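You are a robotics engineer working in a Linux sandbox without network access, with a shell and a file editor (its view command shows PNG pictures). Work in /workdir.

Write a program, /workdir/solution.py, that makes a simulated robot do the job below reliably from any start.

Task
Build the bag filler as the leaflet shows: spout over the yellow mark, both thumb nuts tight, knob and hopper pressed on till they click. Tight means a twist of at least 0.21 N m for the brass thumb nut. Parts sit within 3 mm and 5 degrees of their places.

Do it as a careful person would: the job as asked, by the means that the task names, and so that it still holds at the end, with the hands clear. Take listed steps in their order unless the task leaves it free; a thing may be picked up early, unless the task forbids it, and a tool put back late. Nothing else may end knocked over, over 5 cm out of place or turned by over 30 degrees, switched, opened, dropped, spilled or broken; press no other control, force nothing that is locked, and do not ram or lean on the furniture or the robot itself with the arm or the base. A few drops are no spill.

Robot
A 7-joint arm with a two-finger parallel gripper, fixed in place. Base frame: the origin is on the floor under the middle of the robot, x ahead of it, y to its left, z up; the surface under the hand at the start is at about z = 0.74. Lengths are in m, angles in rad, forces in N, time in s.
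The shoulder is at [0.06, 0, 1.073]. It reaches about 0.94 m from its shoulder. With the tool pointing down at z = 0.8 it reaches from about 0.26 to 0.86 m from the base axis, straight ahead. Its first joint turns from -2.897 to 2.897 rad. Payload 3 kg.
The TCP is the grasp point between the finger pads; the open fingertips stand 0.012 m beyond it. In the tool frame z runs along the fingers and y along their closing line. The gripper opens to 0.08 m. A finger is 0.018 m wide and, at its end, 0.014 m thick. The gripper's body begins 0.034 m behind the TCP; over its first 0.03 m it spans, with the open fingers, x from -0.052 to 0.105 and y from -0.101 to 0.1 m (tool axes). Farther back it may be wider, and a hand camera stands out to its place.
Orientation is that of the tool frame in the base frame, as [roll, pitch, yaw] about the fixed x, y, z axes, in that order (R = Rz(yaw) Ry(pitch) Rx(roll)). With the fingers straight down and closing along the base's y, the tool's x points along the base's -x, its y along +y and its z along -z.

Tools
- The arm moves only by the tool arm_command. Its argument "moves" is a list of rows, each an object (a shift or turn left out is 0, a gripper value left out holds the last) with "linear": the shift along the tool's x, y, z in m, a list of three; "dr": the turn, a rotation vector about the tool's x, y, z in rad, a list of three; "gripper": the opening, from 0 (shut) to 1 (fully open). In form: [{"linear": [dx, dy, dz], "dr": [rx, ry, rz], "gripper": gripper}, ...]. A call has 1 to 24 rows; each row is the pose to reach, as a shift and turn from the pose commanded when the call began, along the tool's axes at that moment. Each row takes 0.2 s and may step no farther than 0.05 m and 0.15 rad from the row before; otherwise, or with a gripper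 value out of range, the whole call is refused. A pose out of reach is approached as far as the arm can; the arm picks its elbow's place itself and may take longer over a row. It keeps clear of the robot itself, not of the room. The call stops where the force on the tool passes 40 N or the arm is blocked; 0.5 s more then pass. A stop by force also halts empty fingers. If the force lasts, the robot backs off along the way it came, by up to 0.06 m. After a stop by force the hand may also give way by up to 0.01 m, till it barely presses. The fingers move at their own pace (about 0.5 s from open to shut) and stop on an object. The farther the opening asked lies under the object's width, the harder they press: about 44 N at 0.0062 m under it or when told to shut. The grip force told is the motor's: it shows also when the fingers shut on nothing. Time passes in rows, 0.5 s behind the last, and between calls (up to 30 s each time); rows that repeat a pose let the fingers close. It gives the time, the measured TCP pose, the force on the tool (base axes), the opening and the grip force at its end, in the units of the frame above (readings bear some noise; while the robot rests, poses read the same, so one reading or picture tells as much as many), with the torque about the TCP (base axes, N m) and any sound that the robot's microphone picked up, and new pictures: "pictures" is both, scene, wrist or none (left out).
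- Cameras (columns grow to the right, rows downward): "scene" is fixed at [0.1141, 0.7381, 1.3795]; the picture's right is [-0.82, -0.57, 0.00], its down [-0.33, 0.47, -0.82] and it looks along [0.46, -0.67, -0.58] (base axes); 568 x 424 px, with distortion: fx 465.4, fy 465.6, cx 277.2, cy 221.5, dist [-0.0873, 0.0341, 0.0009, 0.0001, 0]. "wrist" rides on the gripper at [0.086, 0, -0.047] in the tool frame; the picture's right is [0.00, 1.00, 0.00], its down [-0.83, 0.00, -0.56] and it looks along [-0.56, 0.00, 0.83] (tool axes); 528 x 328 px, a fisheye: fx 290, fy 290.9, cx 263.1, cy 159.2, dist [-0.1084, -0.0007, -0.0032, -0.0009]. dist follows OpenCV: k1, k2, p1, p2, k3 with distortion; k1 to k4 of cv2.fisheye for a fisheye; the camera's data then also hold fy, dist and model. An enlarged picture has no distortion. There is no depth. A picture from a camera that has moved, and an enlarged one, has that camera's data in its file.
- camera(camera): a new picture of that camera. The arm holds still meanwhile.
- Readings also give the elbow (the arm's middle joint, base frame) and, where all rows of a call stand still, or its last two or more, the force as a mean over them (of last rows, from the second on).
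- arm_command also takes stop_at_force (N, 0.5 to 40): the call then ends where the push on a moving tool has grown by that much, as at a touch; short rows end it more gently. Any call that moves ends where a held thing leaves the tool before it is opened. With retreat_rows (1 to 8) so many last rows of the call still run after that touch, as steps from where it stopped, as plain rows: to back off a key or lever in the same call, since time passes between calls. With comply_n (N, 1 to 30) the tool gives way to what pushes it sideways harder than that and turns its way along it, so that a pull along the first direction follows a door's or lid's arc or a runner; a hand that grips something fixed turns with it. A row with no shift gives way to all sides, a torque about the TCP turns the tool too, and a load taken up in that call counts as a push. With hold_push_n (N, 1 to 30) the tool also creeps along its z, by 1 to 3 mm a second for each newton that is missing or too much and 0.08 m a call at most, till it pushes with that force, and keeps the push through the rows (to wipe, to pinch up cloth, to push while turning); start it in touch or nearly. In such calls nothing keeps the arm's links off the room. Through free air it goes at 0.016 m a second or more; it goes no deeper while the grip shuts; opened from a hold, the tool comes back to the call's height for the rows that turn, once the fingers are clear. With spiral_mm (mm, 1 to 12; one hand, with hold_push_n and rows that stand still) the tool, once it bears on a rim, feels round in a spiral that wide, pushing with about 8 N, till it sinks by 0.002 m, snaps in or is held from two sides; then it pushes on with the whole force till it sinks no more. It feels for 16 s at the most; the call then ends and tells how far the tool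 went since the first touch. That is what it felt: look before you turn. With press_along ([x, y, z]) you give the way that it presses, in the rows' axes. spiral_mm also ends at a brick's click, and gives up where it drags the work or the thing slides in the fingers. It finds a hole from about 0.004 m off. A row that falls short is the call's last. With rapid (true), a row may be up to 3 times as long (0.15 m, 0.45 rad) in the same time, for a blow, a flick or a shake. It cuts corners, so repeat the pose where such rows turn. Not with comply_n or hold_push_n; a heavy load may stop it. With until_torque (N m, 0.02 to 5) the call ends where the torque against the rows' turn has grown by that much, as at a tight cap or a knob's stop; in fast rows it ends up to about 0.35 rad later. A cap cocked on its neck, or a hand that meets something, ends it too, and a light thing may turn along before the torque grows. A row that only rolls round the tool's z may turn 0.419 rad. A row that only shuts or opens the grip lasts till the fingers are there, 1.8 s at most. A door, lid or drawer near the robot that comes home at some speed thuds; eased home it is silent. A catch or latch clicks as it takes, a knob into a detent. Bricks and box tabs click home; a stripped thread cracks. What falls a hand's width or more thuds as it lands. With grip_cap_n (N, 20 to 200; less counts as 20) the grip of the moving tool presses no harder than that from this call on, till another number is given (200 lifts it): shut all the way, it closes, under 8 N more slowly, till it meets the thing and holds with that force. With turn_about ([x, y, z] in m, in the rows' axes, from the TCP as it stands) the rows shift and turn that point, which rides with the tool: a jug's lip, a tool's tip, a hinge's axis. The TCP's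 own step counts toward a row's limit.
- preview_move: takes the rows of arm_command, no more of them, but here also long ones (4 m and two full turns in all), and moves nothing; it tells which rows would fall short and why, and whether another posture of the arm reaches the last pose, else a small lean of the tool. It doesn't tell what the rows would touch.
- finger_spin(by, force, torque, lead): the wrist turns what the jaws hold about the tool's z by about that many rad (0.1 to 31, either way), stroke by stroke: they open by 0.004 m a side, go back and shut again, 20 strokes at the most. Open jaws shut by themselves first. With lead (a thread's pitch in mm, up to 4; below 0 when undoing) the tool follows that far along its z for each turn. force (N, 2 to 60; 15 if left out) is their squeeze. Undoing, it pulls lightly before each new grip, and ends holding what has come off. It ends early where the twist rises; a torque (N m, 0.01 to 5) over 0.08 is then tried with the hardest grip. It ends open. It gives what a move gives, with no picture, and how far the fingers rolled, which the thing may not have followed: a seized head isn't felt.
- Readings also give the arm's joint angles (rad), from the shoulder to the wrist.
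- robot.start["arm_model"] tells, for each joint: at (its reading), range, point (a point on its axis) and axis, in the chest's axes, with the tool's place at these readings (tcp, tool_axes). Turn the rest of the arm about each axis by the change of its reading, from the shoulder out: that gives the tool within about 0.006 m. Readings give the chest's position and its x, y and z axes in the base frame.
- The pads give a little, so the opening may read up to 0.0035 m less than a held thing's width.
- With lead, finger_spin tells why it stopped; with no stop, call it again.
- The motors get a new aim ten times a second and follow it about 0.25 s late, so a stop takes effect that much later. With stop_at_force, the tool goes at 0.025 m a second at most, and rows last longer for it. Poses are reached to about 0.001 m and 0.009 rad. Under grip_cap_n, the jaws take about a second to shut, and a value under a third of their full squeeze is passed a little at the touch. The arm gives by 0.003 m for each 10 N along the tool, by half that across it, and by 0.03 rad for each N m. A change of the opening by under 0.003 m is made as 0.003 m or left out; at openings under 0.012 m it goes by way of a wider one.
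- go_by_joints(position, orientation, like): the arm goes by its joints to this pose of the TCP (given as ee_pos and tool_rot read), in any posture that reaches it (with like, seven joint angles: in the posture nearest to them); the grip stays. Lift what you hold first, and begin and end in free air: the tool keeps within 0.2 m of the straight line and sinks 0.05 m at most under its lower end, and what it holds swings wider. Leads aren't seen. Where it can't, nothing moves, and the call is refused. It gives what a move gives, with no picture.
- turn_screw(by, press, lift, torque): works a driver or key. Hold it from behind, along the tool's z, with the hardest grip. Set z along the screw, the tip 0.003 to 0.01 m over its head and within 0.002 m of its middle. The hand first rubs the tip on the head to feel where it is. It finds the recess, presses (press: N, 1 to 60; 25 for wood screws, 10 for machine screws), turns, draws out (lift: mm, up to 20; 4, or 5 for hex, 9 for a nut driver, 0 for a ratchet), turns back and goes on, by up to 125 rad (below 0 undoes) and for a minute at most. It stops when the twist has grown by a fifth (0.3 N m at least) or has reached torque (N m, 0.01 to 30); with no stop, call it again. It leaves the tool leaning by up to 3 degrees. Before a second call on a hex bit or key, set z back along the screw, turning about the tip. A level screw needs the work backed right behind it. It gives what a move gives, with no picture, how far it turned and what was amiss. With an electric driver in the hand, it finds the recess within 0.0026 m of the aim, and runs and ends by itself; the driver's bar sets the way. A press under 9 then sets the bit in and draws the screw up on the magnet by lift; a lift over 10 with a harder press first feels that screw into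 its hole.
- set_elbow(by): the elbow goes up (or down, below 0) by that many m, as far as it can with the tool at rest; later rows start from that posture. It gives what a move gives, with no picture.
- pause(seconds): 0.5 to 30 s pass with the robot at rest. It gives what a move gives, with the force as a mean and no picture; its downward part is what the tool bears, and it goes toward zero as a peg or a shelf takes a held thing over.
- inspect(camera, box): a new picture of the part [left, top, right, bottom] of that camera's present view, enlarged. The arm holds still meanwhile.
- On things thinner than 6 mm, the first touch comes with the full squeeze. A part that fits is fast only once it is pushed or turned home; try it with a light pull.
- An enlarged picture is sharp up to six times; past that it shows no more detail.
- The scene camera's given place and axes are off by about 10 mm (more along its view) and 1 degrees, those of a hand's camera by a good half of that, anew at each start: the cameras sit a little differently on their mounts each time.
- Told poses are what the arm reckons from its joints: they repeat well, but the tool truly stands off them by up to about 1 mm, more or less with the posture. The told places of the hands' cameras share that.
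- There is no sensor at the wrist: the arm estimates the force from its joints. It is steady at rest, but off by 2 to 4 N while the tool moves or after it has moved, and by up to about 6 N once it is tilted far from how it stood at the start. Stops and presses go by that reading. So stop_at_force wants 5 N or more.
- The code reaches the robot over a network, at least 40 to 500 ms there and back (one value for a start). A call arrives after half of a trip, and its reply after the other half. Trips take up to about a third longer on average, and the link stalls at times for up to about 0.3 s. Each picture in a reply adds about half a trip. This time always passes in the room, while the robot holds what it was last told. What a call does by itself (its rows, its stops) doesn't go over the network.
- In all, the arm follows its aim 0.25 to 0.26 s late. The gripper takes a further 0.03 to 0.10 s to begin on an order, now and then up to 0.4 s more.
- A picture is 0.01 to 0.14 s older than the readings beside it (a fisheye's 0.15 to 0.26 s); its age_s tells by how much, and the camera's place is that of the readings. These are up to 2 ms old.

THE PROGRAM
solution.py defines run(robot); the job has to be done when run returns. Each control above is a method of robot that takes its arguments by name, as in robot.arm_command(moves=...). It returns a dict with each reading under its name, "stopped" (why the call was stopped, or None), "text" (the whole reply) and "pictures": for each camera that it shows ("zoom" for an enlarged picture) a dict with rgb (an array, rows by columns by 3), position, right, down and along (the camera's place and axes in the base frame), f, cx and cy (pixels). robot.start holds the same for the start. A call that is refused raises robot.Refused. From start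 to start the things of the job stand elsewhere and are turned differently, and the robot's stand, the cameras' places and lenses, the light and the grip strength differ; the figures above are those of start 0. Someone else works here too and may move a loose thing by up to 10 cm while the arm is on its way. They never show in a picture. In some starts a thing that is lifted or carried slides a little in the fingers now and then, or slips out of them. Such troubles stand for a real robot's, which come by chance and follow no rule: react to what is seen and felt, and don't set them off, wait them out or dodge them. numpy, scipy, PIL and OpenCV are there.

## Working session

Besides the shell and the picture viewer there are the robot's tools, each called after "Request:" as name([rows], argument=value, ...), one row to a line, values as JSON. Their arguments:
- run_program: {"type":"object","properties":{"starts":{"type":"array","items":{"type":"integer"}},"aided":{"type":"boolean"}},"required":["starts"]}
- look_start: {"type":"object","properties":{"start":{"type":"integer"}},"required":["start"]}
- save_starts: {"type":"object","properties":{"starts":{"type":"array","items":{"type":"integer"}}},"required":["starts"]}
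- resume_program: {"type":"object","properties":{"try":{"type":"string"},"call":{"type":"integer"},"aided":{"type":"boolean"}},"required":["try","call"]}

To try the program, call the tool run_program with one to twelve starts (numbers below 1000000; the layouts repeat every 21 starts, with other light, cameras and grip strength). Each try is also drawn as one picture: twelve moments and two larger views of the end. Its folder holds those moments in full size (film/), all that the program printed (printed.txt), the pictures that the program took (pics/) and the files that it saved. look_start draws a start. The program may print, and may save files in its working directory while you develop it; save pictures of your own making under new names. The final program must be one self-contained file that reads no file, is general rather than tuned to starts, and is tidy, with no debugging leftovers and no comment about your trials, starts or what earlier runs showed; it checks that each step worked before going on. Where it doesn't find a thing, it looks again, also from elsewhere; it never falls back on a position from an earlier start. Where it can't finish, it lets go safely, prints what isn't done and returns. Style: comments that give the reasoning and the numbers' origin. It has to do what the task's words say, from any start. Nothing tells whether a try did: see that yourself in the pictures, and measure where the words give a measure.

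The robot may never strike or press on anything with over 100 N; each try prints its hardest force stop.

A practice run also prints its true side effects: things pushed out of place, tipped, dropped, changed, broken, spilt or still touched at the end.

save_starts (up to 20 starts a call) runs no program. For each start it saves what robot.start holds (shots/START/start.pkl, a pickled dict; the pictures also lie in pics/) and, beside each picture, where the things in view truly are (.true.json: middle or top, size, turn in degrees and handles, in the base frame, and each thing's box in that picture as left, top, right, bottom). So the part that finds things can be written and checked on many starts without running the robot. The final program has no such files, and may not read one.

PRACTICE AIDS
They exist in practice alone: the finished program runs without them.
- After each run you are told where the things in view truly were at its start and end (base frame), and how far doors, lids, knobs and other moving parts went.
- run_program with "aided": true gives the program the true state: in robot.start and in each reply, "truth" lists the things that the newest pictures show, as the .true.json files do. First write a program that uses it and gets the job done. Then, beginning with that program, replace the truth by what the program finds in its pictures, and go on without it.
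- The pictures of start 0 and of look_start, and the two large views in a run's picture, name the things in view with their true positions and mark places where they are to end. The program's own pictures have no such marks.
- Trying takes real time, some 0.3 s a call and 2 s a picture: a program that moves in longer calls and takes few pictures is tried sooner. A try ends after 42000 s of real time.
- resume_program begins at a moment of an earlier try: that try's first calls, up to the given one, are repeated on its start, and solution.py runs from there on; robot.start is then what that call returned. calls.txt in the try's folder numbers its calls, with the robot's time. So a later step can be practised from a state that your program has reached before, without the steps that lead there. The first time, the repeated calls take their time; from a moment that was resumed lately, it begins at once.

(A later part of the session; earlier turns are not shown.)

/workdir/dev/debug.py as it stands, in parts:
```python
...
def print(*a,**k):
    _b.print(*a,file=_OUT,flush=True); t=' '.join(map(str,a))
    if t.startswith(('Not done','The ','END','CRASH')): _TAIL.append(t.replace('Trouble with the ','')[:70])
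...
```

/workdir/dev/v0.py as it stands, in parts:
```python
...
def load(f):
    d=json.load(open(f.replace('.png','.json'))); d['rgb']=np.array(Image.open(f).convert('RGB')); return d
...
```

Request:
run_program(starts=[41,57,60,61,63,64,65,67,68,70,72,73])

```text
start 41: the program ran to its end; ended at 1218 s after 526 calls; force stops 0; side effects: none; picture: runs/021_start41/film.png
truly, at the start (base frame, m): filler base middle [0.556, 0.181, 0.827], turned -91.0 degrees; long sleeve middle [0.76, 0.245, 0.795], turned 90.0 degrees; short sleeve middle [0.667, 0.171, 0.753], turned -62.0 degrees; long sleeve middle [0.76, 0.065, 0.795], turned 90.0 degrees; short sleeve middle [0.689, 0.069, 0.753], turned 11.0 degrees; white slide bed middle [0.64, 0.35, 0.748], turned 0.0 degrees; steel spout middle [0.836, -0.151, 0.76], turned -133.0 degrees; green portion slide middle [0.527, -0.046, 0.756], turned 21.0 degrees; grey top plate middle [0.673, 0.44, 0.745], turned 1.0 degrees; green hopper lid middle [0.5, -0.206, 0.756], turned 92.0 degrees; brass thumb nut middle [0.515, 0.419, 0.748], turned 87.0 degrees; brass thumb nut middle [0.644, 0.015, 0.748], turned 53.0 degrees; red slide knob middle [0.766, -0.038, 0.756], turned 93.0 degrees; hopper middle [0.712, -0.169, 0.779], turned 14.0 degrees
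truly, at the end (base frame, m): filler base middle [0.555, 0.181, 0.827], turned -91.0 degrees; long sleeve middle [0.556, 0.281, 0.801], turned 95.0 degrees; long sleeve middle [0.552, 0.081, 0.801], turned 104.0 degrees; short sleeve middle [0.553, 0.081, 0.872], turned -80.0 degrees; white slide bed middle [0.555, 0.181, 0.857], turned -91.0 degrees; steel spout middle [0.556, 0.222, 0.837], turned -155.0 degrees; green portion slide middle [0.539, 0.183, 0.875], turned -91.0 degrees; grey top plate middle [0.554, 0.181, 0.891], turned 89.0 degrees; green hopper lid middle [0.554, 0.182, 0.973], turned 137.0 degrees; brass thumb nut middle [0.557, 0.281, 0.904], turned 57.0 degrees; brass thumb nut middle [0.552, 0.081, 0.904], turned 97.0 degrees; red slide knob middle [0.511, 0.157, 0.893], turned 62.0 degrees; hopper middle [0.554, 0.181, 0.925], turned 56.0 degrees; peg board middle [0.76, 0.155, 0.755], turned -90.0 degrees
The bag filler is built. | END real 6537

start 57: the program ran to its end; ended at 1047 s after 489 calls; force stops 0; side effects: none; picture: runs/021_start57/film.png
truly, at the start (base frame, m): filler base middle [0.228, 0.536, 0.827], turned 116.0 degrees; long sleeve middle [0.392, 0.756, 0.795], turned 135.0 degrees; short sleeve middle [0.247, 0.725, 0.753], turned -91.0 degrees; long sleeve middle [0.52, 0.629, 0.795], turned 135.0 degrees; short sleeve middle [0.455, 0.599, 0.753], turned 14.0 degrees; white slide bed middle [0.205, 0.771, 0.748], turned 45.0 degrees; steel spout middle [0.643, 0.454, 0.76], turned 105.0 degrees; green portion slide middle [0.439, 0.463, 0.756], turned 42.0 degrees; grey top plate middle [0.099, 0.8, 0.745], turned 57.0 degrees; green hopper lid middle [0.408, 0.279, 0.756],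 turned -129.0 degrees; brass thumb nut middle [0.338, 0.649, 0.748], turned -118.0 degrees; brass thumb nut middle [0.542, 0.376, 0.748], turned -98.0 degrees; red slide knob middle [0.385, 0.599, 0.756], turned -34.0 degrees; hopper middle [0.62, 0.572, 0.779], turned 142.0 degrees; grinding cone middle [0.679, 0.318, 0.783], turned -45.0 degrees; wooden mill drawer middle [0.707, 0.205, 0.762], turned -45.0 degrees
truly, at the end (base frame, m): filler base middle [0.228, 0.536, 0.827], turned 116.0 degrees; long sleeve middle [0.184, 0.625, 0.801], turned -174.0 degrees; short sleeve middle [0.183, 0.625, 0.872], turned 12.0 degrees; long sleeve middle [0.272, 0.445, 0.801], turned 138.0 degrees; white slide bed middle [0.228, 0.536, 0.857], turned 116.0 degrees; steel spout middle [0.246, 0.501, 0.837], turned -94.0 degrees; green portion slide middle [0.242, 0.545, 0.875], turned 116.0 degrees; grey top plate middle [0.227, 0.536, 0.891], turned 116.0 degrees; green hopper lid middle [0.227, 0.536, 0.973], turned -103.0 degrees; brass thumb nut middle [0.272, 0.446, 0.904], turned 149.0 degrees; brass thumb nut middle [0.183, 0.625, 0.904], turned -93.0 degrees; red slide knob middle [0.255, 0.58, 0.893], turned -158.0 degrees; hopper middle [0.227, 0.536, 0.925], turned 154.0 degrees
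The bag filler is built. | END real 6303

start 60: the program ran to its end; ended at 1190 s after 528 calls; force stops 0; side effects: none; picture: runs/021_start60/film.png
truly, at the start (base frame, m): filler base middle [0.541, 0.267, 0.827], turned -94.0 degrees; long sleeve middle [0.78, 0.358, 0.795], turned 88.0 degrees; short sleeve middle [0.689, 0.203, 0.753], turned 81.0 degrees; long sleeve middle [0.772, 0.178, 0.795], turned 88.0 degrees; short sleeve middle [0.755, 0.104, 0.753], turned -2.0 degrees; white slide bed middle [0.62, 0.467, 0.748], turned 3.0 degrees; steel spout middle [0.702, 0.103, 0.76], turned 16.0 degrees; green portion slide middle [0.569, 0.054, 0.756], turned -3.0 degrees; grey top plate middle [0.57, 0.564, 0.745], turned 8.0 degrees; green hopper lid middle [0.697, -0.084, 0.756], turned -91.0 degrees; brass thumb nut middle [0.788, 0.419, 0.748], turned -9.0 degrees; brass thumb nut middle [0.652, 0.276, 0.748], turned 41.0 degrees; red slide knob middle [0.694, 0.037, 0.756], turned 147.0 degrees; hopper middle [0.862, -0.047, 0.779], turned -117.0 degrees
truly, at the end (base frame, m): filler base middle [0.54, 0.267, 0.827], turned -94.0 degrees; long sleeve middle [0.547, 0.367, 0.801], turned 144.0 degrees; long sleeve middle [0.533, 0.167, 0.801], turned 85.0 degrees; short sleeve middle [0.533, 0.167, 0.872], turned 40.0 degrees; white slide bed middle [0.54, 0.267, 0.857], turned -94.0 degrees; steel spout middle [0.543, 0.307, 0.837], turned -64.0 degrees; green portion slide middle [0.524, 0.271, 0.875], turned -94.0 degrees; grey top plate middle [0.54, 0.267, 0.891], turned 86.0 degrees; green hopper lid middle [0.54, 0.267, 0.973], turned -63.0 degrees; brass thumb nut middle [0.534, 0.167, 0.904],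 turned 31.0 degrees; brass thumb nut middle [0.547, 0.366, 0.904], turned -64.0 degrees; red slide knob middle [0.495, 0.247, 0.893], turned 99.0 degrees; hopper middle [0.54, 0.267, 0.925], turned -106.0 degrees; peg board middle [0.776, 0.268, 0.755], turned -92.0 degrees
The bag filler is built. | END real 6471

start 61: the program ran to its end; ended at 1316 s after 550 calls; force stops 0; side effects: none; picture: runs/021_start61/film.png
truly, at the start (base frame, m): filler base middle [0.555, 0.11, 0.827], turned -103.0 degrees; long sleeve middle [0.76, 0.195, 0.795], turned 90.0 degrees; short sleeve middle [0.792, 0.292, 0.753], turned 169.0 degrees; long sleeve middle [0.76, 0.015, 0.795], turned 90.0 degrees; short sleeve middle [0.753, -0.039, 0.753], turned 171.0 degrees; white slide bed middle [0.598, 0.31, 0.748], turned -10.0 degrees; steel spout middle [0.681, -0.019, 0.76], turned 105.0 degrees; green portion slide middle [0.6, -0.135, 0.756], turned -145.0 degrees; grey top plate middle [0.703, 0.428, 0.745], turned -9.0 degrees; green hopper lid middle [0.552, -0.285, 0.756], turned 1.0 degrees; brass thumb nut middle [0.675, 0.156, 0.748], turned -42.0 degrees; brass thumb nut middle [0.698, 0.068, 0.748], turned -48.0 degrees; red slide knob middle [0.651, -0.244, 0.756], turned 23.0 degrees; hopper middle [0.747, -0.125, 0.779], turned 98.0 degrees; peg board middle [0.76, 0.105, 0.755], turned -90.0 degrees
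truly, at the end (base frame, m): filler base middle [0.555, 0.11, 0.827], turned -103.0 degrees; long sleeve middle [0.578, 0.207, 0.801], turned 91.0 degrees; short sleeve middle [0.578, 0.208, 0.872], turned -113.0 degrees; long sleeve middle [0.532, 0.013, 0.801], turned 91.0 degrees; white slide bed middle [0.555, 0.111, 0.857], turned -103.0 degrees; steel spout middle [0.564, 0.15, 0.837], turned 107.0 degrees; green portion slide middle [0.54, 0.116, 0.875], turned -103.0 degrees; grey top plate middle [0.555, 0.111, 0.891], turned 77.0 degrees; green hopper lid middle [0.555, 0.111, 0.973], turned 48.0 degrees; brass thumb nut middle [0.578, 0.208, 0.904], turned -155.0 degrees; brass thumb nut middle [0.532, 0.013, 0.904], turned -99.0 degrees; red slide knob middle [0.508, 0.096, 0.893], turned -35.0 degrees; hopper middle [0.555, 0.111, 0.925], turned 135.0 degrees; peg board middle [0.76, 0.105, 0.755], turned -90.0 degrees
The bag filler is built. | END real 7003

start 63: the program ran to its end; ended at 1440 s after 591 calls; force stops 0; side effects: none; picture: runs/021_start63/film.png
truly, at the start (base frame, m): filler base middle [0.579, 0.159, 0.827], turned -89.0 degrees; long sleeve middle [0.76, 0.245, 0.795], turned 90.0 degrees; short sleeve middle [0.801, 0.44, 0.764], turned 34.0 degrees; long sleeve middle [0.76, 0.065, 0.795], turned 90.0 degrees; short sleeve middle [0.492, 0.182, 0.753], turned 154.0 degrees; white slide bed middle [0.565, 0.345, 0.748], turned -2.0 degrees; steel spout middle [0.698, 0.0, 0.76], turned 95.0 degrees; green portion slide middle [0.543, -0.084, 0.756], turned -27.0 degrees; grey top plate middle [0.69, 0.442, 0.745], turned 11.0 degrees; green hopper lid middle [0.514, -0.261, 0.756],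 turned -48.0 degrees; brass thumb nut middle [0.682, 0.197, 0.748], turned -133.0 degrees; brass thumb nut middle [0.662, -0.072, 0.748], turned -15.0 degrees; red slide knob middle [0.696, 0.093, 0.756], turned 82.0 degrees; hopper middle [0.709, -0.165, 0.779], turned -175.0 degrees; grinding cone middle [0.655, -0.305, 0.783], turned -90.0 degrees; wooden mill drawer middle [0.596, -0.405, 0.762], turned -90.0 degrees
truly, at the end (base frame, m): filler base middle [0.579, 0.159, 0.827], turned -89.0 degrees; long sleeve middle [0.576, 0.26, 0.801], turned 68.0 degrees; short sleeve middle [0.577, 0.259, 0.872], turned -85.0 degrees; long sleeve middle [0.581, 0.059, 0.801], turned 89.0 degrees; white slide bed middle [0.579, 0.158, 0.857], turned -89.0 degrees; steel spout middle [0.577, 0.199, 0.838], turned 54.0 degrees; green portion slide middle [0.562, 0.159, 0.875], turned -89.0 degrees; grey top plate middle [0.579, 0.158, 0.891], turned 91.0 degrees; green hopper lid middle [0.578, 0.158, 0.973], turned -2.0 degrees; brass thumb nut middle [0.577, 0.259, 0.904], turned 110.0 degrees; brass thumb nut middle [0.581, 0.059, 0.904], turned 5.0 degrees; red slide knob middle [0.536, 0.132, 0.893], turned -79.0 degrees; hopper middle [0.579, 0.158, 0.925], turned -145.0 degrees; peg board middle [0.76, 0.155, 0.755], turned -90.0 degrees; leaflet middle [0.902, 0.162, 0.873], turned -90.0 degrees
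The bag filler is built. | END real 7433

start 64: the program ran to its end; ended at 1263 s after 539 calls; force stops 0; side effects: none; picture: runs/021_start64/film.png
truly, at the start (base frame, m): filler base middle [0.575, 0.255, 0.827], turned -90.0 degrees; long sleeve middle [0.746, 0.344, 0.795], turned 94.0 degrees; short sleeve middle [0.426, 0.225, 0.753], turned 65.0 degrees; long sleeve middle [0.759, 0.164, 0.795], turned 94.0 degrees; short sleeve middle [0.442, 0.285, 0.753], turned -88.0 degrees; white slide bed middle [0.605, 0.436, 0.748], turned -6.0 degrees; steel spout middle [0.68, -0.124, 0.76], turned -147.0 degrees; green portion slide middle [0.598, 0.057, 0.756], turned 179.0 degrees; grey top plate middle [0.702, 0.567, 0.745], turned -17.0 degrees; green hopper lid middle [0.462, -0.095, 0.756], turned -128.0 degrees; brass thumb nut middle [0.672, 0.275, 0.748], turned 73.0 degrees; brass thumb nut middle [0.666, 0.177, 0.748], turned -19.0 degrees; red slide knob middle [0.346, 0.15, 0.756], turned -16.0 degrees; hopper middle [0.748, 0.054, 0.779], turned 170.0 degrees; wooden mill drawer middle [0.596, -0.305, 0.762], turned -90.0 degrees; grinding cone middle [0.655, -0.205, 0.783], turned -90.0 degrees
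truly, at the end (base frame, m): filler base middle [0.574, 0.256, 0.827], turned -90.0 degrees; long sleeve middle [0.574, 0.356, 0.801], turned 103.0 degrees; short sleeve middle [0.574, 0.156, 0.872], turned 51.0 degrees; long sleeve middle [0.574, 0.156, 0.801], turned 91.0 degrees; short sleeve middle [0.574, 0.356, 0.872], turned 32.0 degrees; white slide bed middle [0.575, 0.256, 0.857], turned -90.0 degrees; steel spout middle [0.575, 0.296, 0.837], turned 180.0 degrees; green portion slide middle [0.558, 0.256, 0.875], turned -90.0 degrees; grey top plate middle [0.575, 0.256, 0.891], turned -90.0 degrees; green hopper lid middle [0.575, 0.256, 0.973], turned -83.0 degrees; brass thumb nut middle [0.574, 0.356, 0.904], turned -45.0 degrees; brass thumb nut middle [0.574, 0.156, 0.904], turned -140.0 degrees; red slide knob middle [0.531, 0.23, 0.893], turned -94.0 degrees; hopper middle [0.575, 0.256, 0.925], turned -160.0 degrees; peg board middle [0.752, 0.254, 0.755], turned -86.0 degrees; leaflet middle [0.913, 0.247, 0.873], turned -90.0 degrees
The bag filler is built. | END real 6581

start 65: the program ran to its end; ended at 1041 s after 528 calls; force stops 0; side effects: none; picture: runs/021_start65/film.png
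truly, at the start (base frame, m): filler base middle [0.305, 0.481, 0.827], turned -45.0 degrees; long sleeve middle [0.416, 0.701, 0.795], turned 130.0 degrees; short sleeve middle [0.444, 0.477, 0.753], turned 53.0 degrees; long sleeve middle [0.533, 0.564, 0.795], turned 130.0 degrees; short sleeve middle [0.367, 0.628, 0.753], turned 127.0 degrees; white slide bed middle [0.265, 0.687, 0.748], turned 43.0 degrees; steel spout middle [0.49, 0.435, 0.76], turned -47.0 degrees; green portion slide middle [0.538, 0.355, 0.756], turned 52.0 degrees; grey top plate middle [0.184, 0.771, 0.745], turned 65.0 degrees; green hopper lid middle [0.652, 0.273, 0.756], turned -49.0 degrees; brass thumb nut middle [0.654, 0.499, 0.748], turned 144.0 degrees; brass thumb nut middle [0.409, 0.564, 0.748], turned 139.0 degrees; red slide knob middle [0.308, 0.625, 0.756], turned 118.0 degrees; hopper middle [0.738, 0.418, 0.779], turned -172.0 degrees; peg board middle [0.475, 0.632, 0.755], turned -50.0 degrees
truly, at the end (base frame, m): filler base middle [0.303, 0.481, 0.827], turned -44.0 degrees; long sleeve middle [0.375, 0.411, 0.801], turned 135.0 degrees; white slide bed middle [0.303, 0.481, 0.857], turned -45.0 degrees; steel spout middle [0.275, 0.509, 0.837], turned -105.0 degrees; green portion slide middle [0.292, 0.469, 0.875], turned -45.0 degrees; grey top plate middle [0.303, 0.481, 0.891], turned 135.0 degrees; green hopper lid middle [0.303, 0.482, 0.973], turned 31.0 degrees; brass thumb nut middle [0.375, 0.411, 0.904], turned 138.0 degrees; brass thumb nut middle [0.232, 0.551, 0.904], turned 36.0 degrees; red slide knob middle [0.291, 0.432, 0.893], turned -60.0 degrees; hopper middle [0.303, 0.481, 0.925], turned -155.0 degrees; peg board middle [0.475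, 0.632, 0.755], turned -50.0 degrees
The bag filler is built. | END real 6183

start 67: the program ran to its end; ended at 1128 s after 530 calls; force stops 0; side effects: none; picture: runs/021_start67/film.png
truly, at the start (base frame, m): filler base middle [0.575, 0.155, 0.827], turned -90.0 degrees; long sleeve middle [0.76, 0.241, 0.795], turned 88.0 degrees; short sleeve middle [0.664, 0.2, 0.753], turned 109.0 degrees; long sleeve middle [0.753, 0.061, 0.795], turned 88.0 degrees; short sleeve middle [0.671, 0.261, 0.753], turned 15.0 degrees; white slide bed middle [0.597, 0.343, 0.748], turned -4.0 degrees; steel spout middle [0.684, -0.204, 0.76], turned -21.0 degrees; green portion slide middle [0.605, -0.028, 0.756], turned -3.0 degrees; grey top plate middle [0.649, 0.45, 0.745], turned 2.0 degrees; green hopper lid middle [0.41, -0.109, 0.756], turned -105.0 degrees; brass thumb nut middle [0.689, 0.059, 0.748], turned -34.0 degrees; brass thumb nut middle [0.417, 0.144, 0.748], turned -100.0 degrees; red slide knob middle [0.741, -0.183, 0.756], turned 180.0 degrees; hopper middle [0.742, -0.059, 0.779], turned 88.0 degrees; peg board middle [0.756, 0.151, 0.755], turned -92.0 degrees
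truly, at the end (base frame, m): filler base middle [0.574, 0.155, 0.827], turned -90.0 degrees; long sleeve middle [0.574, 0.256, 0.801], turned 97.0 degrees; short sleeve middle [0.575, 0.056, 0.872], turned -23.0 degrees; long sleeve middle [0.575, 0.055, 0.801], turned 88.0 degrees; white slide bed middle [0.574, 0.155, 0.857], turned -90.0 degrees; steel spout middle [0.574, 0.195, 0.837], turned -60.0 degrees; green portion slide middle [0.558, 0.156, 0.875], turned -90.0 degrees; grey top plate middle [0.574, 0.156, 0.891], turned 90.0 degrees; green hopper lid middle [0.575, 0.156, 0.973], turned -75.0 degrees; brass thumb nut middle [0.575, 0.055, 0.904], turned -168.0 degrees; brass thumb nut middle [0.574, 0.255, 0.904], turned -59.0 degrees; red slide knob middle [0.531, 0.13, 0.893], turned 137.0 degrees; hopper middle [0.574, 0.156, 0.925], turned 106.0 degrees; peg board middle [0.756, 0.151, 0.755], turned -92.0 degrees
The bag filler is built. | END real 6297

start 68: the program ran to its end; ended at 968 s after 496 calls; force stops 0; side effects: none; picture: runs/021_start68/film.png
truly, at the start (base frame, m): filler base middle [0.573, 0.205, 0.827], turned -89.0 degrees; long sleeve middle [0.745, 0.289, 0.795], turned 89.0 degrees; short sleeve middle [0.58, 0.468, 0.749], turned 149.0 degrees; long sleeve middle [0.743, 0.109, 0.795], turned 89.0 degrees; short sleeve middle [0.762, 0.374, 0.753], turned 36.0 degrees; white slide bed middle [0.581, 0.381, 0.748], turned -1.0 degrees; steel spout middle [0.739, -0.014, 0.76], turned -9.0 degrees; green portion slide middle [0.616, -0.034, 0.756], turned 9.0 degrees; grey top plate middle [0.574, 0.517, 0.745], turned -17.0 degrees; green hopper lid middle [0.403, -0.014, 0.756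], turned 79.0 degrees; brass thumb nut middle [0.682, 0.092, 0.748], turned -18.0 degrees; brass thumb nut middle [0.668, 0.263, 0.748], turned 110.0 degrees; red slide knob middle [0.468, 0.148, 0.756], turned -1.0 degrees; hopper middle [0.762, -0.164, 0.779], turned -160.0 degrees; wooden mill drawer middle [0.596, -0.355, 0.762], turned -90.0 degrees; grinding cone middle [0.655, -0.255, 0.783], turned -90.0 degrees
truly, at the end (base frame, m): filler base middle [0.572, 0.205, 0.827], turned -89.0 degrees; long sleeve middle [0.571, 0.305, 0.801], turned 91.0 degrees; long sleeve middle [0.574, 0.105, 0.801], turned 85.0 degrees; white slide bed middle [0.572, 0.205, 0.857], turned -89.0 degrees; steel spout middle [0.571, 0.245, 0.837], turned -59.0 degrees; green portion slide middle [0.555, 0.206, 0.875], turned -89.0 degrees; grey top plate middle [0.572, 0.205, 0.891], turned -89.0 degrees; green hopper lid middle [0.572, 0.206, 0.973], turned 95.0 degrees; brass thumb nut middle [0.574, 0.105, 0.904], turned -120.0 degrees; brass thumb nut middle [0.571, 0.305, 0.904], turned -8.0 degrees; red slide knob middle [0.528, 0.179, 0.893], turned -15.0 degrees; hopper middle [0.572, 0.205, 0.925], turned -112.0 degrees; peg board middle [0.744, 0.199, 0.755], turned -91.0 degrees; leaflet middle [0.9, 0.201, 0.873], turned -90.0 degrees
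The bag filler is built. | END real 5794

start 70: the program ran to its end; ended at 1085 s after 518 calls; force stops 0; side effects: none; picture: runs/021_start70/film.png
truly, at the start (base frame, m): filler base middle [0.574, 0.104, 0.827], turned -92.0 degrees; long sleeve middle [0.751, 0.184, 0.795], turned 98.0 degrees; short sleeve middle [0.63, 0.432, 0.764], turned -71.0 degrees; long sleeve middle [0.777, 0.006, 0.795], turned 98.0 degrees; short sleeve middle [0.467, 0.016, 0.753], turned 18.0 degrees; white slide bed middle [0.553, 0.308, 0.748], turned 174.0 degrees; steel spout middle [0.671, 0.004, 0.76], turned 110.0 degrees; green portion slide middle [0.527, -0.085, 0.756], turned 3.0 degrees; grey top plate middle [0.61, 0.416, 0.745], turned 8.0 degrees; green hopper lid middle [0.515, -0.225, 0.756], turned 12.0 degrees; brass thumb nut middle [0.743, 0.33, 0.748], turned -13.0 degrees; brass thumb nut middle [0.693, 0.203, 0.748], turned -176.0 degrees; red slide knob middle [0.756, -0.084, 0.756], turned 156.0 degrees; hopper middle [0.739, -0.21, 0.779], turned -45.0 degrees; grinding cone middle [0.655, -0.355, 0.783], turned -90.0 degrees; wooden mill drawer middle [0.596, -0.455, 0.762], turned -90.0 degrees
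truly, at the end (base frame, m): filler base middle [0.573, 0.104, 0.827], turned -92.0 degrees; long sleeve middle [0.576, 0.204, 0.801], turned 110.0 degrees; short sleeve middle [0.576, 0.205, 0.872], turned -74.0 degrees; long sleeve middle [0.57, 0.005, 0.801], turned 97.0 degrees; white slide bed middle [0.574, 0.104, 0.857], turned -92.0 degrees; steel spout middle [0.575, 0.145, 0.837], turned 59.0 degrees; green portion slide middle [0.557, 0.106, 0.875], turned -92.0 degrees; grey top plate middle [0.573, 0.105, 0.891], turned 88.0 degrees; green hopper lid middle [0.573, 0.105, 0.973], turned 55.0 degrees; brass thumb nut middle [0.57, 0.004, 0.904], turned -77.0 degrees; brass thumb nut middle [0.576, 0.204, 0.904], turned 50.0 degrees; red slide knob middle [0.529, 0.08, 0.893], turned 95.0 degrees; hopper middle [0.573, 0.105, 0.925], turned -19.0 degrees; peg board middle [0.764, 0.095, 0.755], turned -82.0 degrees
The bag filler is built. | END real 5883

start 72: the program ran to its end; ended at 1199 s after 586 calls; force stops 0; side effects: none; picture: runs/021_start72/film.png
truly, at the start (base frame, m): filler base middle [0.638, 0.148, 0.827], turned -87.0 degrees; long sleeve middle [0.81, 0.245, 0.795], turned 90.0 degrees; short sleeve middle [0.753, 0.267, 0.753], turned 146.0 degrees; long sleeve middle [0.81, 0.065, 0.795], turned 90.0 degrees; short sleeve middle [0.732, 0.045, 0.753], turned -54.0 degrees; white slide bed middle [0.69, 0.35, 0.748], turned 0.0 degrees; steel spout middle [0.79, -0.001, 0.76], turned -171.0 degrees; green portion slide middle [0.645, -0.047, 0.756], turned 0.0 degrees; grey top plate middle [0.617, 0.466, 0.745], turned 17.0 degrees; green hopper lid middle [0.529, -0.231, 0.756], turned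 -55.0 degrees; brass thumb nut middle [0.466, 0.098, 0.748], turned -45.0 degrees; brass thumb nut middle [0.531, -0.009, 0.748], turned 91.0 degrees; red slide knob middle [0.727, 0.177, 0.756], turned 27.0 degrees; hopper middle [0.778, -0.099, 0.779], turned -178.0 degrees
truly, at the end (base frame, m): filler base middle [0.638, 0.148, 0.827], turned -88.0 degrees; long sleeve middle [0.634, 0.248, 0.801], turned 101.0 degrees; short sleeve middle [0.634, 0.248, 0.872], turned 28.0 degrees; long sleeve middle [0.642, 0.048, 0.801], turned 91.0 degrees; white slide bed middle [0.638, 0.148, 0.857], turned -88.0 degrees; steel spout middle [0.636, 0.188, 0.837], turned 92.0 degrees; green portion slide middle [0.622, 0.148, 0.875], turned -88.0 degrees; grey top plate middle [0.637, 0.148, 0.891], turned 93.0 degrees; green hopper lid middle [0.637, 0.148, 0.973], turned -8.0 degrees; brass thumb nut middle [0.634, 0.248, 0.904], turned -41.0 degrees; brass thumb nut middle [0.642, 0.048, 0.904], turned 76.0 degrees; red slide knob middle [0.596, 0.121, 0.893], turned 29.0 degrees; hopper middle [0.637, 0.148, 0.925], turned 139.0 degrees; peg board middle [0.81, 0.155, 0.755], turned -90.0 degrees; leaflet middle [0.96, 0.162, 0.873], turned -92.0 degrees
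The bag filler is built. | END real 6412

start 73: the program ran to its end; ended at 1300 s after 555 calls; force stops 0; side effects: none; picture: runs/021_start73/film.png
truly, at the start (base frame, m): filler base middle [0.575, 0.205, 0.827], turned -90.0 degrees; long sleeve middle [0.761, 0.248, 0.795], turned 89.0 degrees; short sleeve middle [0.759, 0.466, 0.749], turned -173.0 degrees; long sleeve middle [0.758, 0.068, 0.795], turned 89.0 degrees; short sleeve middle [0.474, 0.136, 0.753], turned 154.0 degrees; white slide bed middle [0.585, 0.432, 0.748], turned 0.0 degrees; steel spout middle [0.655, 0.025, 0.76], turned 90.0 degrees; green portion slide middle [0.529, -0.026, 0.756], turned 3.0 degrees; grey top plate middle [0.698, 0.516, 0.745], turned -4.0 degrees; green hopper lid middle [0.494, -0.183, 0.756], turned 129.0 degrees; brass thumb nut middle [0.699, 0.278, 0.748], turned -103.0 degrees; brass thumb nut middle [0.667, 0.133, 0.748], turned 156.0 degrees; red slide knob middle [0.681, -0.148, 0.756], turned -102.0 degrees; hopper middle [0.79, -0.119, 0.779], turned -176.0 degrees
truly, at the end (base frame, m): filler base middle [0.574, 0.205, 0.827], turned -90.0 degrees; long sleeve middle [0.573, 0.305, 0.801], turned 101.0 degrees; short sleeve middle [0.574, 0.105, 0.872], turned 127.0 degrees; long sleeve middle [0.574, 0.106, 0.801], turned 104.0 degrees; white slide bed middle [0.574, 0.206, 0.857], turned -90.0 degrees; steel spout middle [0.574, 0.246, 0.837], turned 30.0 degrees; green portion slide middle [0.558, 0.206, 0.875], turned -90.0 degrees; grey top plate middle [0.574, 0.206, 0.891], turned -90.0 degrees; green hopper lid middle [0.574, 0.206, 0.973], turned 174.0 degrees; brass thumb nut middle [0.574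, 0.305, 0.904], turned 138.0 degrees; brass thumb nut middle [0.574, 0.105, 0.904], turned 25.0 degrees; red slide knob middle [0.531, 0.18, 0.893], turned -146.0 degrees; hopper middle [0.574, 0.206, 0.925], turned -147.0 degrees; peg board middle [0.759, 0.158, 0.755], turned -91.0 degrees
The bag filler is built. | END real 6624
```

```bash
cd /workdir; grep -H -E "Trouble|spiral \[|caught|rough|shove|aside|reach|thud" runs/021_*/log.txt | sed 's/runs.021_start//; s/.log.txt//' | cut -c1-170; python3 dev/stats.py 021
```

```text
41:   spiral [2.9 -0.8 0.2] #66
41:Trouble with the lid: the lid is not where it was seen.
57:   spiral [0.1 -1.8 -0.3] #96
57:   spiral [-0.9 -1.4 0.2] #109
60:   aside nut [341.0 437.6] [-15.1 7.7 -15.1] 0 0 0 2.73 #110
60:Trouble with the lid: the lid is not where it was seen.
61:Trouble with the spout: the spout is not where it was seen.
61:   aside hopper [333.5 -344.7] [-0.0 0.0 -0.0] 0 0 0 0.000474 #62
63:   spiral [0.7 6.5 -0.7] #96
63:     > 326 arm_command heard: thud | stopped in row 6: the held thing left the tool; the commanded pose is now the measured one
63:Trouble with the nut: the nut slipped out of the fingers.
63:Trouble with the nut: the nut is not where it was seen.
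63:   spiral [-0.6 -1.4 -0.3] #177
64:Trouble with the nut: the nut slipped out of the fingers.
65:Trouble with the top plate: the top plate is not where it was seen.
65:   spiral [0.6 -0.4 -0.3] #168
67:Trouble with the slide: there is no way to grip the slide.
67:   aside hopper [333.5 -344.7] [-0.0 -0.0 -0.0] 0 0 0 0.000149 #71
68:   spiral [-0.5 -1.5 1.0] #77
70:Trouble with the knob: the knob is not where it was seen.
72:   aside slide [423.1 248.4] [-10.4 15.6 -10.4] 8.54e-07 0 0 4.7 #76
72:Trouble with the slide: the slide is no longer as it was gripped.
72:Trouble with the hopper: the hopper is not where it was seen.
73:   aside top plate [366.6 315.6] [10.0 0.0 10.0] 8.54e-07 0 0 0.951 #59
73:   aside short sleeve [295.9 463.4] [30.0 -0.0 15.0] 90 90 0 1.72 #67
73:Trouble with the top plate: the top plate is not where it was seen.
check bed              n 12 med -0.70  -1.30@68 -1.10@67 -1.00@63
check hopper           n 12 med -0.45  -1.00@64 -0.70@61 -0.70@63
check knob             n 12 med -0.55  -1.80@60 -1.00@68 -0.90@57
check lid              n 12 med -0.65  -1.00@73 -0.90@60 -0.90@65
check long sleeve      n 24 med -0.80  -1.70@61 -1.60@64 -1.50@61
check nut              n 48 med -0.80  -1.80@41 -1.80@61 -1.70@41
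check short sleeve     n 24 med -0.70  -2.60@41 -1.40@68 -1.10@61
check slide            n 12 med -0.90  -2.40@67 -1.10@41 -1.00@64
check spout            n 12 med -1.00  -1.80@72 -1.50@41 -1.40@60
check top plate        n 12 med -0.50  -1.10@64 -1.00@61 -1.00@63
down bed               n 12 med  0.00  -0.90@60 -0.50@68 -0.40@61
down hopper            n 12 med -0.55  -1.40@57 -1.40@61 -1.30@68
down knob              n 12 med  0.40  -1.40@63 -0.90@61 -0.50@73
down lid               n 12 med  0.20  -0.60@70 -0.30@73 -0.20@41
down long sleeve       n 23 med  0.10  -1.40@65 -0.60@57 -0.40@63
down nut               n 24 med -0.40  -0.70@70 -0.70@70 -0.60@60
down short sleeve      n 26 med  0.00  -37.60@68 -20.90@72 -1.00@68
down slide             n 12 med  0.00  -0.40@65 -0.30@70 -0.10@60
down spout             n 12 med -0.20  -2.10@41 -0.60@73 -0.50@60
down top plate         n 12 med  0.20  -0.30@70 -0.30@73 -0.20@65
first bed              n 12 med  0.85  0.66@70 0.74@67 0.79@63
first hopper           n 12 med  0.93  0.85@70 0.88@72 0.89@61
first knob             n 12 med  0.84  0.62@72 0.70@68 0.73@65
first lid              n 12 med  0.77  0.73@63 0.73@57 0.76@65
first long sleeve      n 24 med  0.88  0.65@63 0.67@70 0.71@64
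first nut              n 27 med  0.96  0.48@60 0.89@73 0.91@41
first short sleeve     n 27 med  0.90  0.64@63 0.75@68 0.78@65
first slide            n 14 med  0.83  0.77@61 0.80@64 0.80@70
first spout            n 12 med  0.82  0.72@67 0.76@64 0.77@68
first top plate        n 12 med  0.99  0.92@64 0.98@73 0.99@67
hover bed              n 12 med  0.94  0.82@73 0.86@67 0.88@63
hover hopper           n 13 med  0.97  0.25@72 0.94@72 0.95@70
hover knob             n 13 med  0.83  0.11@70 0.79@57 0.81@65
hover lid              n 14 med  0.82  0.18@60 0.21@41 0.73@70
hover long sleeve      n 24 med  0.87  0.80@70 0.81@72 0.83@41
hover nut              n 28 med  0.87  0.02@63 0.74@41 0.82@65
hover short sleeve     n 27 med  0.76  0.59@73 0.72@70 0.72@73
hover slide            n 14 med  0.84  0.79@61 0.79@41 0.80@68
hover spout            n 13 med  0.92  0.07@61 0.87@61 0.90@72
hover top plate        n 14 med  0.99  0.35@65 0.99@64 0.99@73
look base (host)       n103 med  0.86  0.68@64 0.69@67 0.69@68
look bed               n 12 med  0.92  0.90@67 0.90@61 0.90@60
look bed (host)        n 25 med  0.93  0.85@67 0.88@73 0.88@68
look hopper            n 12 med  0.89  0.86@67 0.86@61 0.87@63
look hopper (host)     n 14 med  0.95  0.93@68 0.94@60 0.94@60
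look knob              n 12 med  0.86  0.84@67 0.85@61 0.85@63
look lid               n 12 med  0.72  0.67@67 0.67@64 0.69@65
look long sleeve       n 24 med  0.83  0.65@67 0.73@63 0.75@73
look nut               n 48 med  0.79  0.70@63 0.71@68 0.72@61
look short sleeve      n 24 med  0.75  0.63@68 0.65@64 0.67@67
look slide             n 12 med  0.73  0.67@61 0.69@64 0.70@60
look slide (host)      n 14 med  0.70  0.60@68 0.61@68 0.64@41
look spout             n 13 med  0.75  0.47@70 0.53@70 0.65@57
look top plate         n 12 med  0.92  0.86@70 0.89@60 0.89@61
look top plate (host)  n 13 med  0.94  0.81@67 0.86@57 0.88@63
side bed               n 12 med -0.75  -1.90@72 -1.10@41 -1.10@57
side hopper            n 12 med -0.65  -1.20@63 -0.90@64 -0.90@73
side knob              n 12 med -0.35  -1.80@60 -1.20@57 -0.80@64
side lid               n 12 med -0.40  -1.50@63 -0.70@65 -0.50@60
side long sleeve       n 23 med -0.50  -2.20@61 -1.10@64 -1.10@73
side nut               n 24 med -0.90  -1.80@41 -1.80@57 -1.70@57
side short sleeve      n 26 med -0.75  -3.00@41 -2.20@72 -1.60@68
side slide             n 12 med -0.30  -0.70@63 -0.70@67 -0.60@41
side spout             n 12 med -0.40  -0.90@57 -0.90@73 -0.80@64
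side top plate         n 12 med -0.85  -6.50@63 -1.80@57 -1.30@72
```

```bash
cd /workdir; ls runs/021_start60/film runs/021_start60/pics | head -30 | tr '\n' ' '; echo; for s in 41 57 60 61 63 64 65 67 68 70 72 73; do echo "== $s"; awk '/^SLIDE/{p=1} /^TOP/{p=0} /^KNOB/{p=1} /^HOPPER/{p=0} p' runs/021_start$s/log.txt | grep -E "^   (host|first|slide|down|check|look slide|plan)" | sed -E 's/ #[0-9]+//; s/^ +//; s/plan [0-9.e-]+ (\[[^]]*\]) [0-9.]+ [0-9]+ (\[[^]]*\]).*/plan\1\2/; s/(host|check|look slide) \[([^ ]+) ([^ ]+) [^]]*\]/\1(\2 \3)/; s/(first|slide) \[([^ ]+) ([^ ]+) ([^ ]+) [^]]*\].*/\1(\2 \4)/; s/down (\[[^]]*\]).*/down\1/' | tr '\n' ' '; echo; done
```

```text
runs/021_start60/film: 00_0s.png 01_42s.png 02_68s.png 03_138s.png 04_207s.png 05_294s.png 06_366s.png 07_505s.png 08_697s.png 09_916s.png 10_1017s.png 11_1190s.png  runs/021_start60/pics: 000_scene.json 000_scene.png 000_wrist.json 000_wrist.png 005_zoom.json 005_zoom.png 007_zoom.json 007_zoom.png 010_zoom.json 010_zoom.png 012_zoom.json 012_zoom.png 015_zoom.json 015_zoom.png 017_zoom.json 
== 41
plan[-5.0 -5.0][25.5 -42.0 22.0] host(-0.4 0.6) first(0.2 0.6) slide(0.1 0.6) down[-0.5 0.4 0.0] look slide(-0.8 -0.6) 0.805 check(-0.8 -0.8) plan[-5.0 -5.0][0.0 0.0 23.0] look slide(0.1 -1.3) 0.643 host(-0.1 -2.0) first(1.2 -0.7) slide(-0.3 -0.3) down[-0.3 0.3 -0.9] check(0.1 -0.6) 
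== 57
plan[5.0 5.0][-8.0 0.0 27.0] host(0.0 0.3) first(0.3 0.4) slide(-1.2 -0.3) slide(0.4 -0.1) down[-0.1 0.3 -0.1] look slide(-1.1 0.2) 0.797 check(-0.9 0.3) plan[-0.0 -0.0][0.0 0.0 23.0] look slide(1.0 2.0) 0.662 host(0.3 0.6) first(1.0 -0.9) slide(0.4 0.2) down[0.9 0.8 -0.6] check(0.9 -0.1) 
== 60
plan[0.0 0.0][57.0 0.0 27.0] host(0.7 -0.0) first(-0.0 -0.4) slide(-0.2 -0.2) down[-0.2 0.4 0.1] look slide(0.8 -0.1) 0.704 check(0.2 -0.0) plan[-0.0 0.0][-0.0 -0.0 23.0] look slide(0.2 -1.0) 0.737 host(-0.1 -1.8) first(1.5 -1.4) slide(0.1 -0.3) down[0.1 1.8 -0.4] check(-1.8 0.4) 
== 61
plan[-0.0 -0.0][-30.0 0.0 27.0] host(-0.7 0.6) first(-0.2 -0.2) slide(0.9 1.1) slide(-0.0 -0.2) down[0.1 0.2 -0.1] look slide(0.1 -0.1) 0.667 check(-0.4 0.0) plan[-0.0 0.0][0.0 0.0 23.0] look slide(-0.9 -0.5) 0.791 host(-1.3 -1.8) first(2.4 -1.4) slide(0.4 0.3) down[0.3 -0.1 0.9] check(-0.3 0.1) 
== 63
plan[15.0 15.0][-8.0 -0.0 27.0] host(0.1 0.3) first(-0.1 0.1) slide(-0.3 -0.3) down[0.5 0.5 -0.1] look slide(-0.4 -1.3) 0.783 check(-0.3 -0.9) plan[-5.0 -5.0][0.0 -0.0 23.0] look slide(0.9 -1.1) 0.672 host(0.3 -2.2) first(0.2 0.0) slide(2.8 -1.1) slide(-0.0 0.0) down[0.1 -0.0 1.4] check(0.0 0.5) 
== 64
plan[10.0 10.0][-30.0 0.0 27.0] host(-1.4 0.1) first(0.2 0.0) slide(0.7 0.2) down[-0.1 -0.2 -0.1] look slide(1.1 -0.1) 0.689 check(1.0 -0.1) plan[0.0 0.0][0.0 -0.0 23.0] look slide(1.4 0.5) 0.748 host(1.1 -0.7) first(1.0 -0.6) slide(-0.1 -0.2) down[-0.1 0.8 -0.7] check(0.1 0.3) 
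== 65
plan[-0.0 -0.0][-30.0 -0.0 27.0] host(0.1 0.2) first(0.4 0.1) slide(0.2 0.3) down[-0.3 0.1 0.4] look slide(0.5 -1.1) 0.72 check(-0.3 -1.0) plan[-5.0 -5.0][0.0 0.0 23.0] look slide(0.3 -1.5) 0.695 host(0.1 -2.3) first(0.0 -0.7) slide(2.6 -0.4) slide(-0.2 -0.0) down[-0.3 0.1 0.1] check(-0.5 0.5) 
== 67
first(-1.2 -0.2) slide(0.2 0.1) plan[-5.0 -5.0][25.5 -42.0 22.0] host(0.7 -0.2) first(0.1 0.2) slide(-0.7 0.5) slide(0.1 0.3) down[0.3 0.6 -0.0] look slide(-2.3 -0.9) 0.778 check(-2.3 -0.7) plan[-0.0 -0.0][0.0 -0.0 23.0] look slide(0.1 -0.4) 0.716 host(-0.2 -1.3) first(1.6 -1.3) slide(0.1 -0.1) down[0.0 -0.2 -0.5] check(0.1 -0.1) 
== 68
plan[-0.0 0.0][-30.0 0.0 27.0] host(0.7 -0.6) first(0.3 0.2) slide(-0.6 0.1) slide(0.0 0.1) down[0.2 0.4 -0.0] look slide(1.6 -0.3) 0.731 check(-0.4 -0.1) plan[-15.0 -15.0][0.0 0.0 23.0] look slide(-1.4 -0.7) 0.605 look slide(-0.7 -1.2) 0.613 host(-0.6 -1.2) first(0.4 0.0) slide(0.2 -0.4) down[0.2 0.0 -1.0] check(-0.8 -0.6) 
== 70
plan[10.0 10.0][-30.0 0.0 27.0] host(-0.5 0.4) first(0.3 0.2) slide(-0.1 -0.4) down[0.1 -0.1 0.3] look slide(2.3 -0.1) 0.759 check(-0.8 0.4) plan[-10.0 -10.0][0.0 0.0 23.0] look slide(1.4 0.7) 0.702 host(0.3 0.3) plan[0.0 0.0][-0.0 0.0 23.0] look slide(-0.4 -1.2) 0.673 host(-0.9 -1.9) first(-0.0 -0.5) slide(0.1 0.1) down[-0.5 0.0 -0.4] check(-0.0 0.3) 
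== 72
first(-0.0 0.6) slide(0.2 0.3) plan[-0.0 -0.0][-30.0 0.0 27.0] host(-0.4 1.2) first(-0.2 0.5) slide(0.3 0.0) down[-0.1 -0.2 0.0] look slide(1.6 -0.6) 0.735 check(0.7 -0.5) plan[-15.0 -15.0][0.0 0.0 23.0] look slide(1.6 0.7) 0.837 host(0.2 0.1) first(0.1 0.0) slide(2.2 -1.1) slide(0.1 -0.4) down[-0.2 0.0 0.0] check(0.7 -0.2) 
== 73
plan[5.0 5.0][-30.0 0.0 27.0] host(-0.7 1.5) first(-0.0 0.3) slide(-0.3 -0.1) down[0.2 0.1 -0.2] look slide(0.0 -0.0) 0.735 check(0.2 -0.0) plan[-0.0 0.0][0.0 0.0 23.0] look slide(0.1 -1.3) 0.719 host(-0.3 -2.3) first(0.5 -0.5) slide(1.5 -0.8) slide(0.0 0.3) down[-0.5 -0.3 0.5] check(0.0 0.3) 
```

```bash
cd /workdir; python3 - <<'E'
import json
d=json.load(open('shots/0/pics/000_scene.true.json')); print(d.keys())
for t in d['things']:
    if 'slide' in t['name'] or 'base' in t['name']: print(t)
print({k:v for k,v in d.items() if k!='things'})
E
```

```text
dict_keys(['time_s', 'things'])
{'name': 'filler base', 'centre': [0.579, 0.159, 0.827], 'size': [0.25, 0.1, 0.174], 'yaw': -89.0, 'tilt': 0, 'foot_top_z': [0.74, 0.914], 'box': [192, 177, 302, 317]}
{'name': 'white slide bed', 'centre': [0.565, 0.345, 0.748], 'size': [0.236, 0.056, 0.016], 'yaw': -2.0, 'tilt': 0, 'foot_top_z': [0.74, 0.756], 'box': [139, 292, 256, 373]}
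{'name': 'green portion slide', 'centre': [0.543, -0.084, 0.756], 'size': [0.139, 0.078, 0.032], 'yaw': -27.0, 'tilt': 0, 'foot_top_z': [0.74, 0.772], 'box': [296, 199, 343, 242]}
{'name': 'red slide knob', 'centre': [0.696, 0.093, 0.756], 'size': [0.027, 0.027, 0.032], 'yaw': 82.0, 'tilt': 0, 'foot_top_z': [0.74, 0.771], 'box': [221, 224, 232, 240]}
{'time_s': 0.0}
```

```bash
cd /workdir; cat runs/021_start60/printed.txt | head -5; cat > /tmp/a.py <<'E'
import numpy as np
# nutA, nutB, base, bed, slide, knob, base yaw
D={41:((557,281),(552,81),(555,181),(555,181),(539,183),(511,157),-91),57:((272,446),(183,625),(228,536),(228,536),(242,545),(255,580),116),
60:((534,167),(547,366),(540,267),(540,267),(524,271),(495,247),-94),61:((578,208),(532,13),(555,110),(555,111),(540,116),(508,96),-103),
63:((577,259),(581,59),(579,159),(579,158),(562,159),(536,132),-89),64:((574,356),(574,156),(574,256),(575,256),(558,256),(531,230),-90),
65:((375,411),(232,551),(303,481),(303,481),(292,469),(291,432),-44.5),67:((575,55),(574,255),(574,155),(574,155),(558,156),(531,130),-90),
68:((574,105),(571,305),(572,205),(572,205),(555,206),(528,179),-89),70:((570,4),(576,204),(573,104),(574,104),(557,106),(529,80),-92),
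72:((634,248),(642,48),(638,148),(638,148),(622,148),(596,121),-88),73:((574,305),(574,105),(574,205),(574,206),(558,206),(531,180),-90)}
for s,(a,b,B,bed,sl,k,y) in D.items():
    a,b,B,bed,sl,k=map(np.array,(a,b,B,bed,sl,k)); x=(a-b)/np.linalg.norm(a-b); x*=np.sign(x@[np.cos(np.radians(y)),np.sin(np.radians(y))]); Y=np.array([-x[1],x[0]]); o=(a+b+B)/3
    f=lambda p:np.round([(p-o)@x,(p-o)@Y],1); print(s,'bed',f(bed),'slide',f(sl),'knob',f(k))
E
python3 /tmp/a.py
```

```text
The bag filler is built. | END real 6471
41 bed [-0.   0.3] slide [ -1.6 -15.7] knob [ 25.1 -43.1]
57 bed [ 0.2 -0.4] slide [  2. -17.] knob [ 27.5 -44.2]
60 bed [-0.3 -0.4] slide [ -3.3 -16.6] knob [ 22.6 -44. ]
61 bed [-0.6 -0.2] slide [ -2.1 -15.9] knob [ 24.7 -42.5]
63 bed [ 1. -0.] slide [ -0.3 -17. ] knob [ 26.1 -43.5]
64 bed [0. 1.] slide [  0. -16.] knob [ 26. -43.]
65 bed [-0.2 -0.2] slide [  0.3 -16.5] knob [ 25.5 -43.6]
67 bed [-0.  -0.3] slide [ -1.1 -16.3] knob [ 24.8 -43.5]
68 bed [-0.  -0.3] slide [ -1.3 -17.3] knob [ 25.3 -44.7]
70 bed [-0.  1.] slide [ -1.5 -16.1] knob [ 25.3 -43.3]
72 bed [0. 0.] slide [ -0.6 -16. ] knob [ 25.3 -43. ]
73 bed [-1.  0.] slide [ -1. -16.] knob [ 25. -43.]
```

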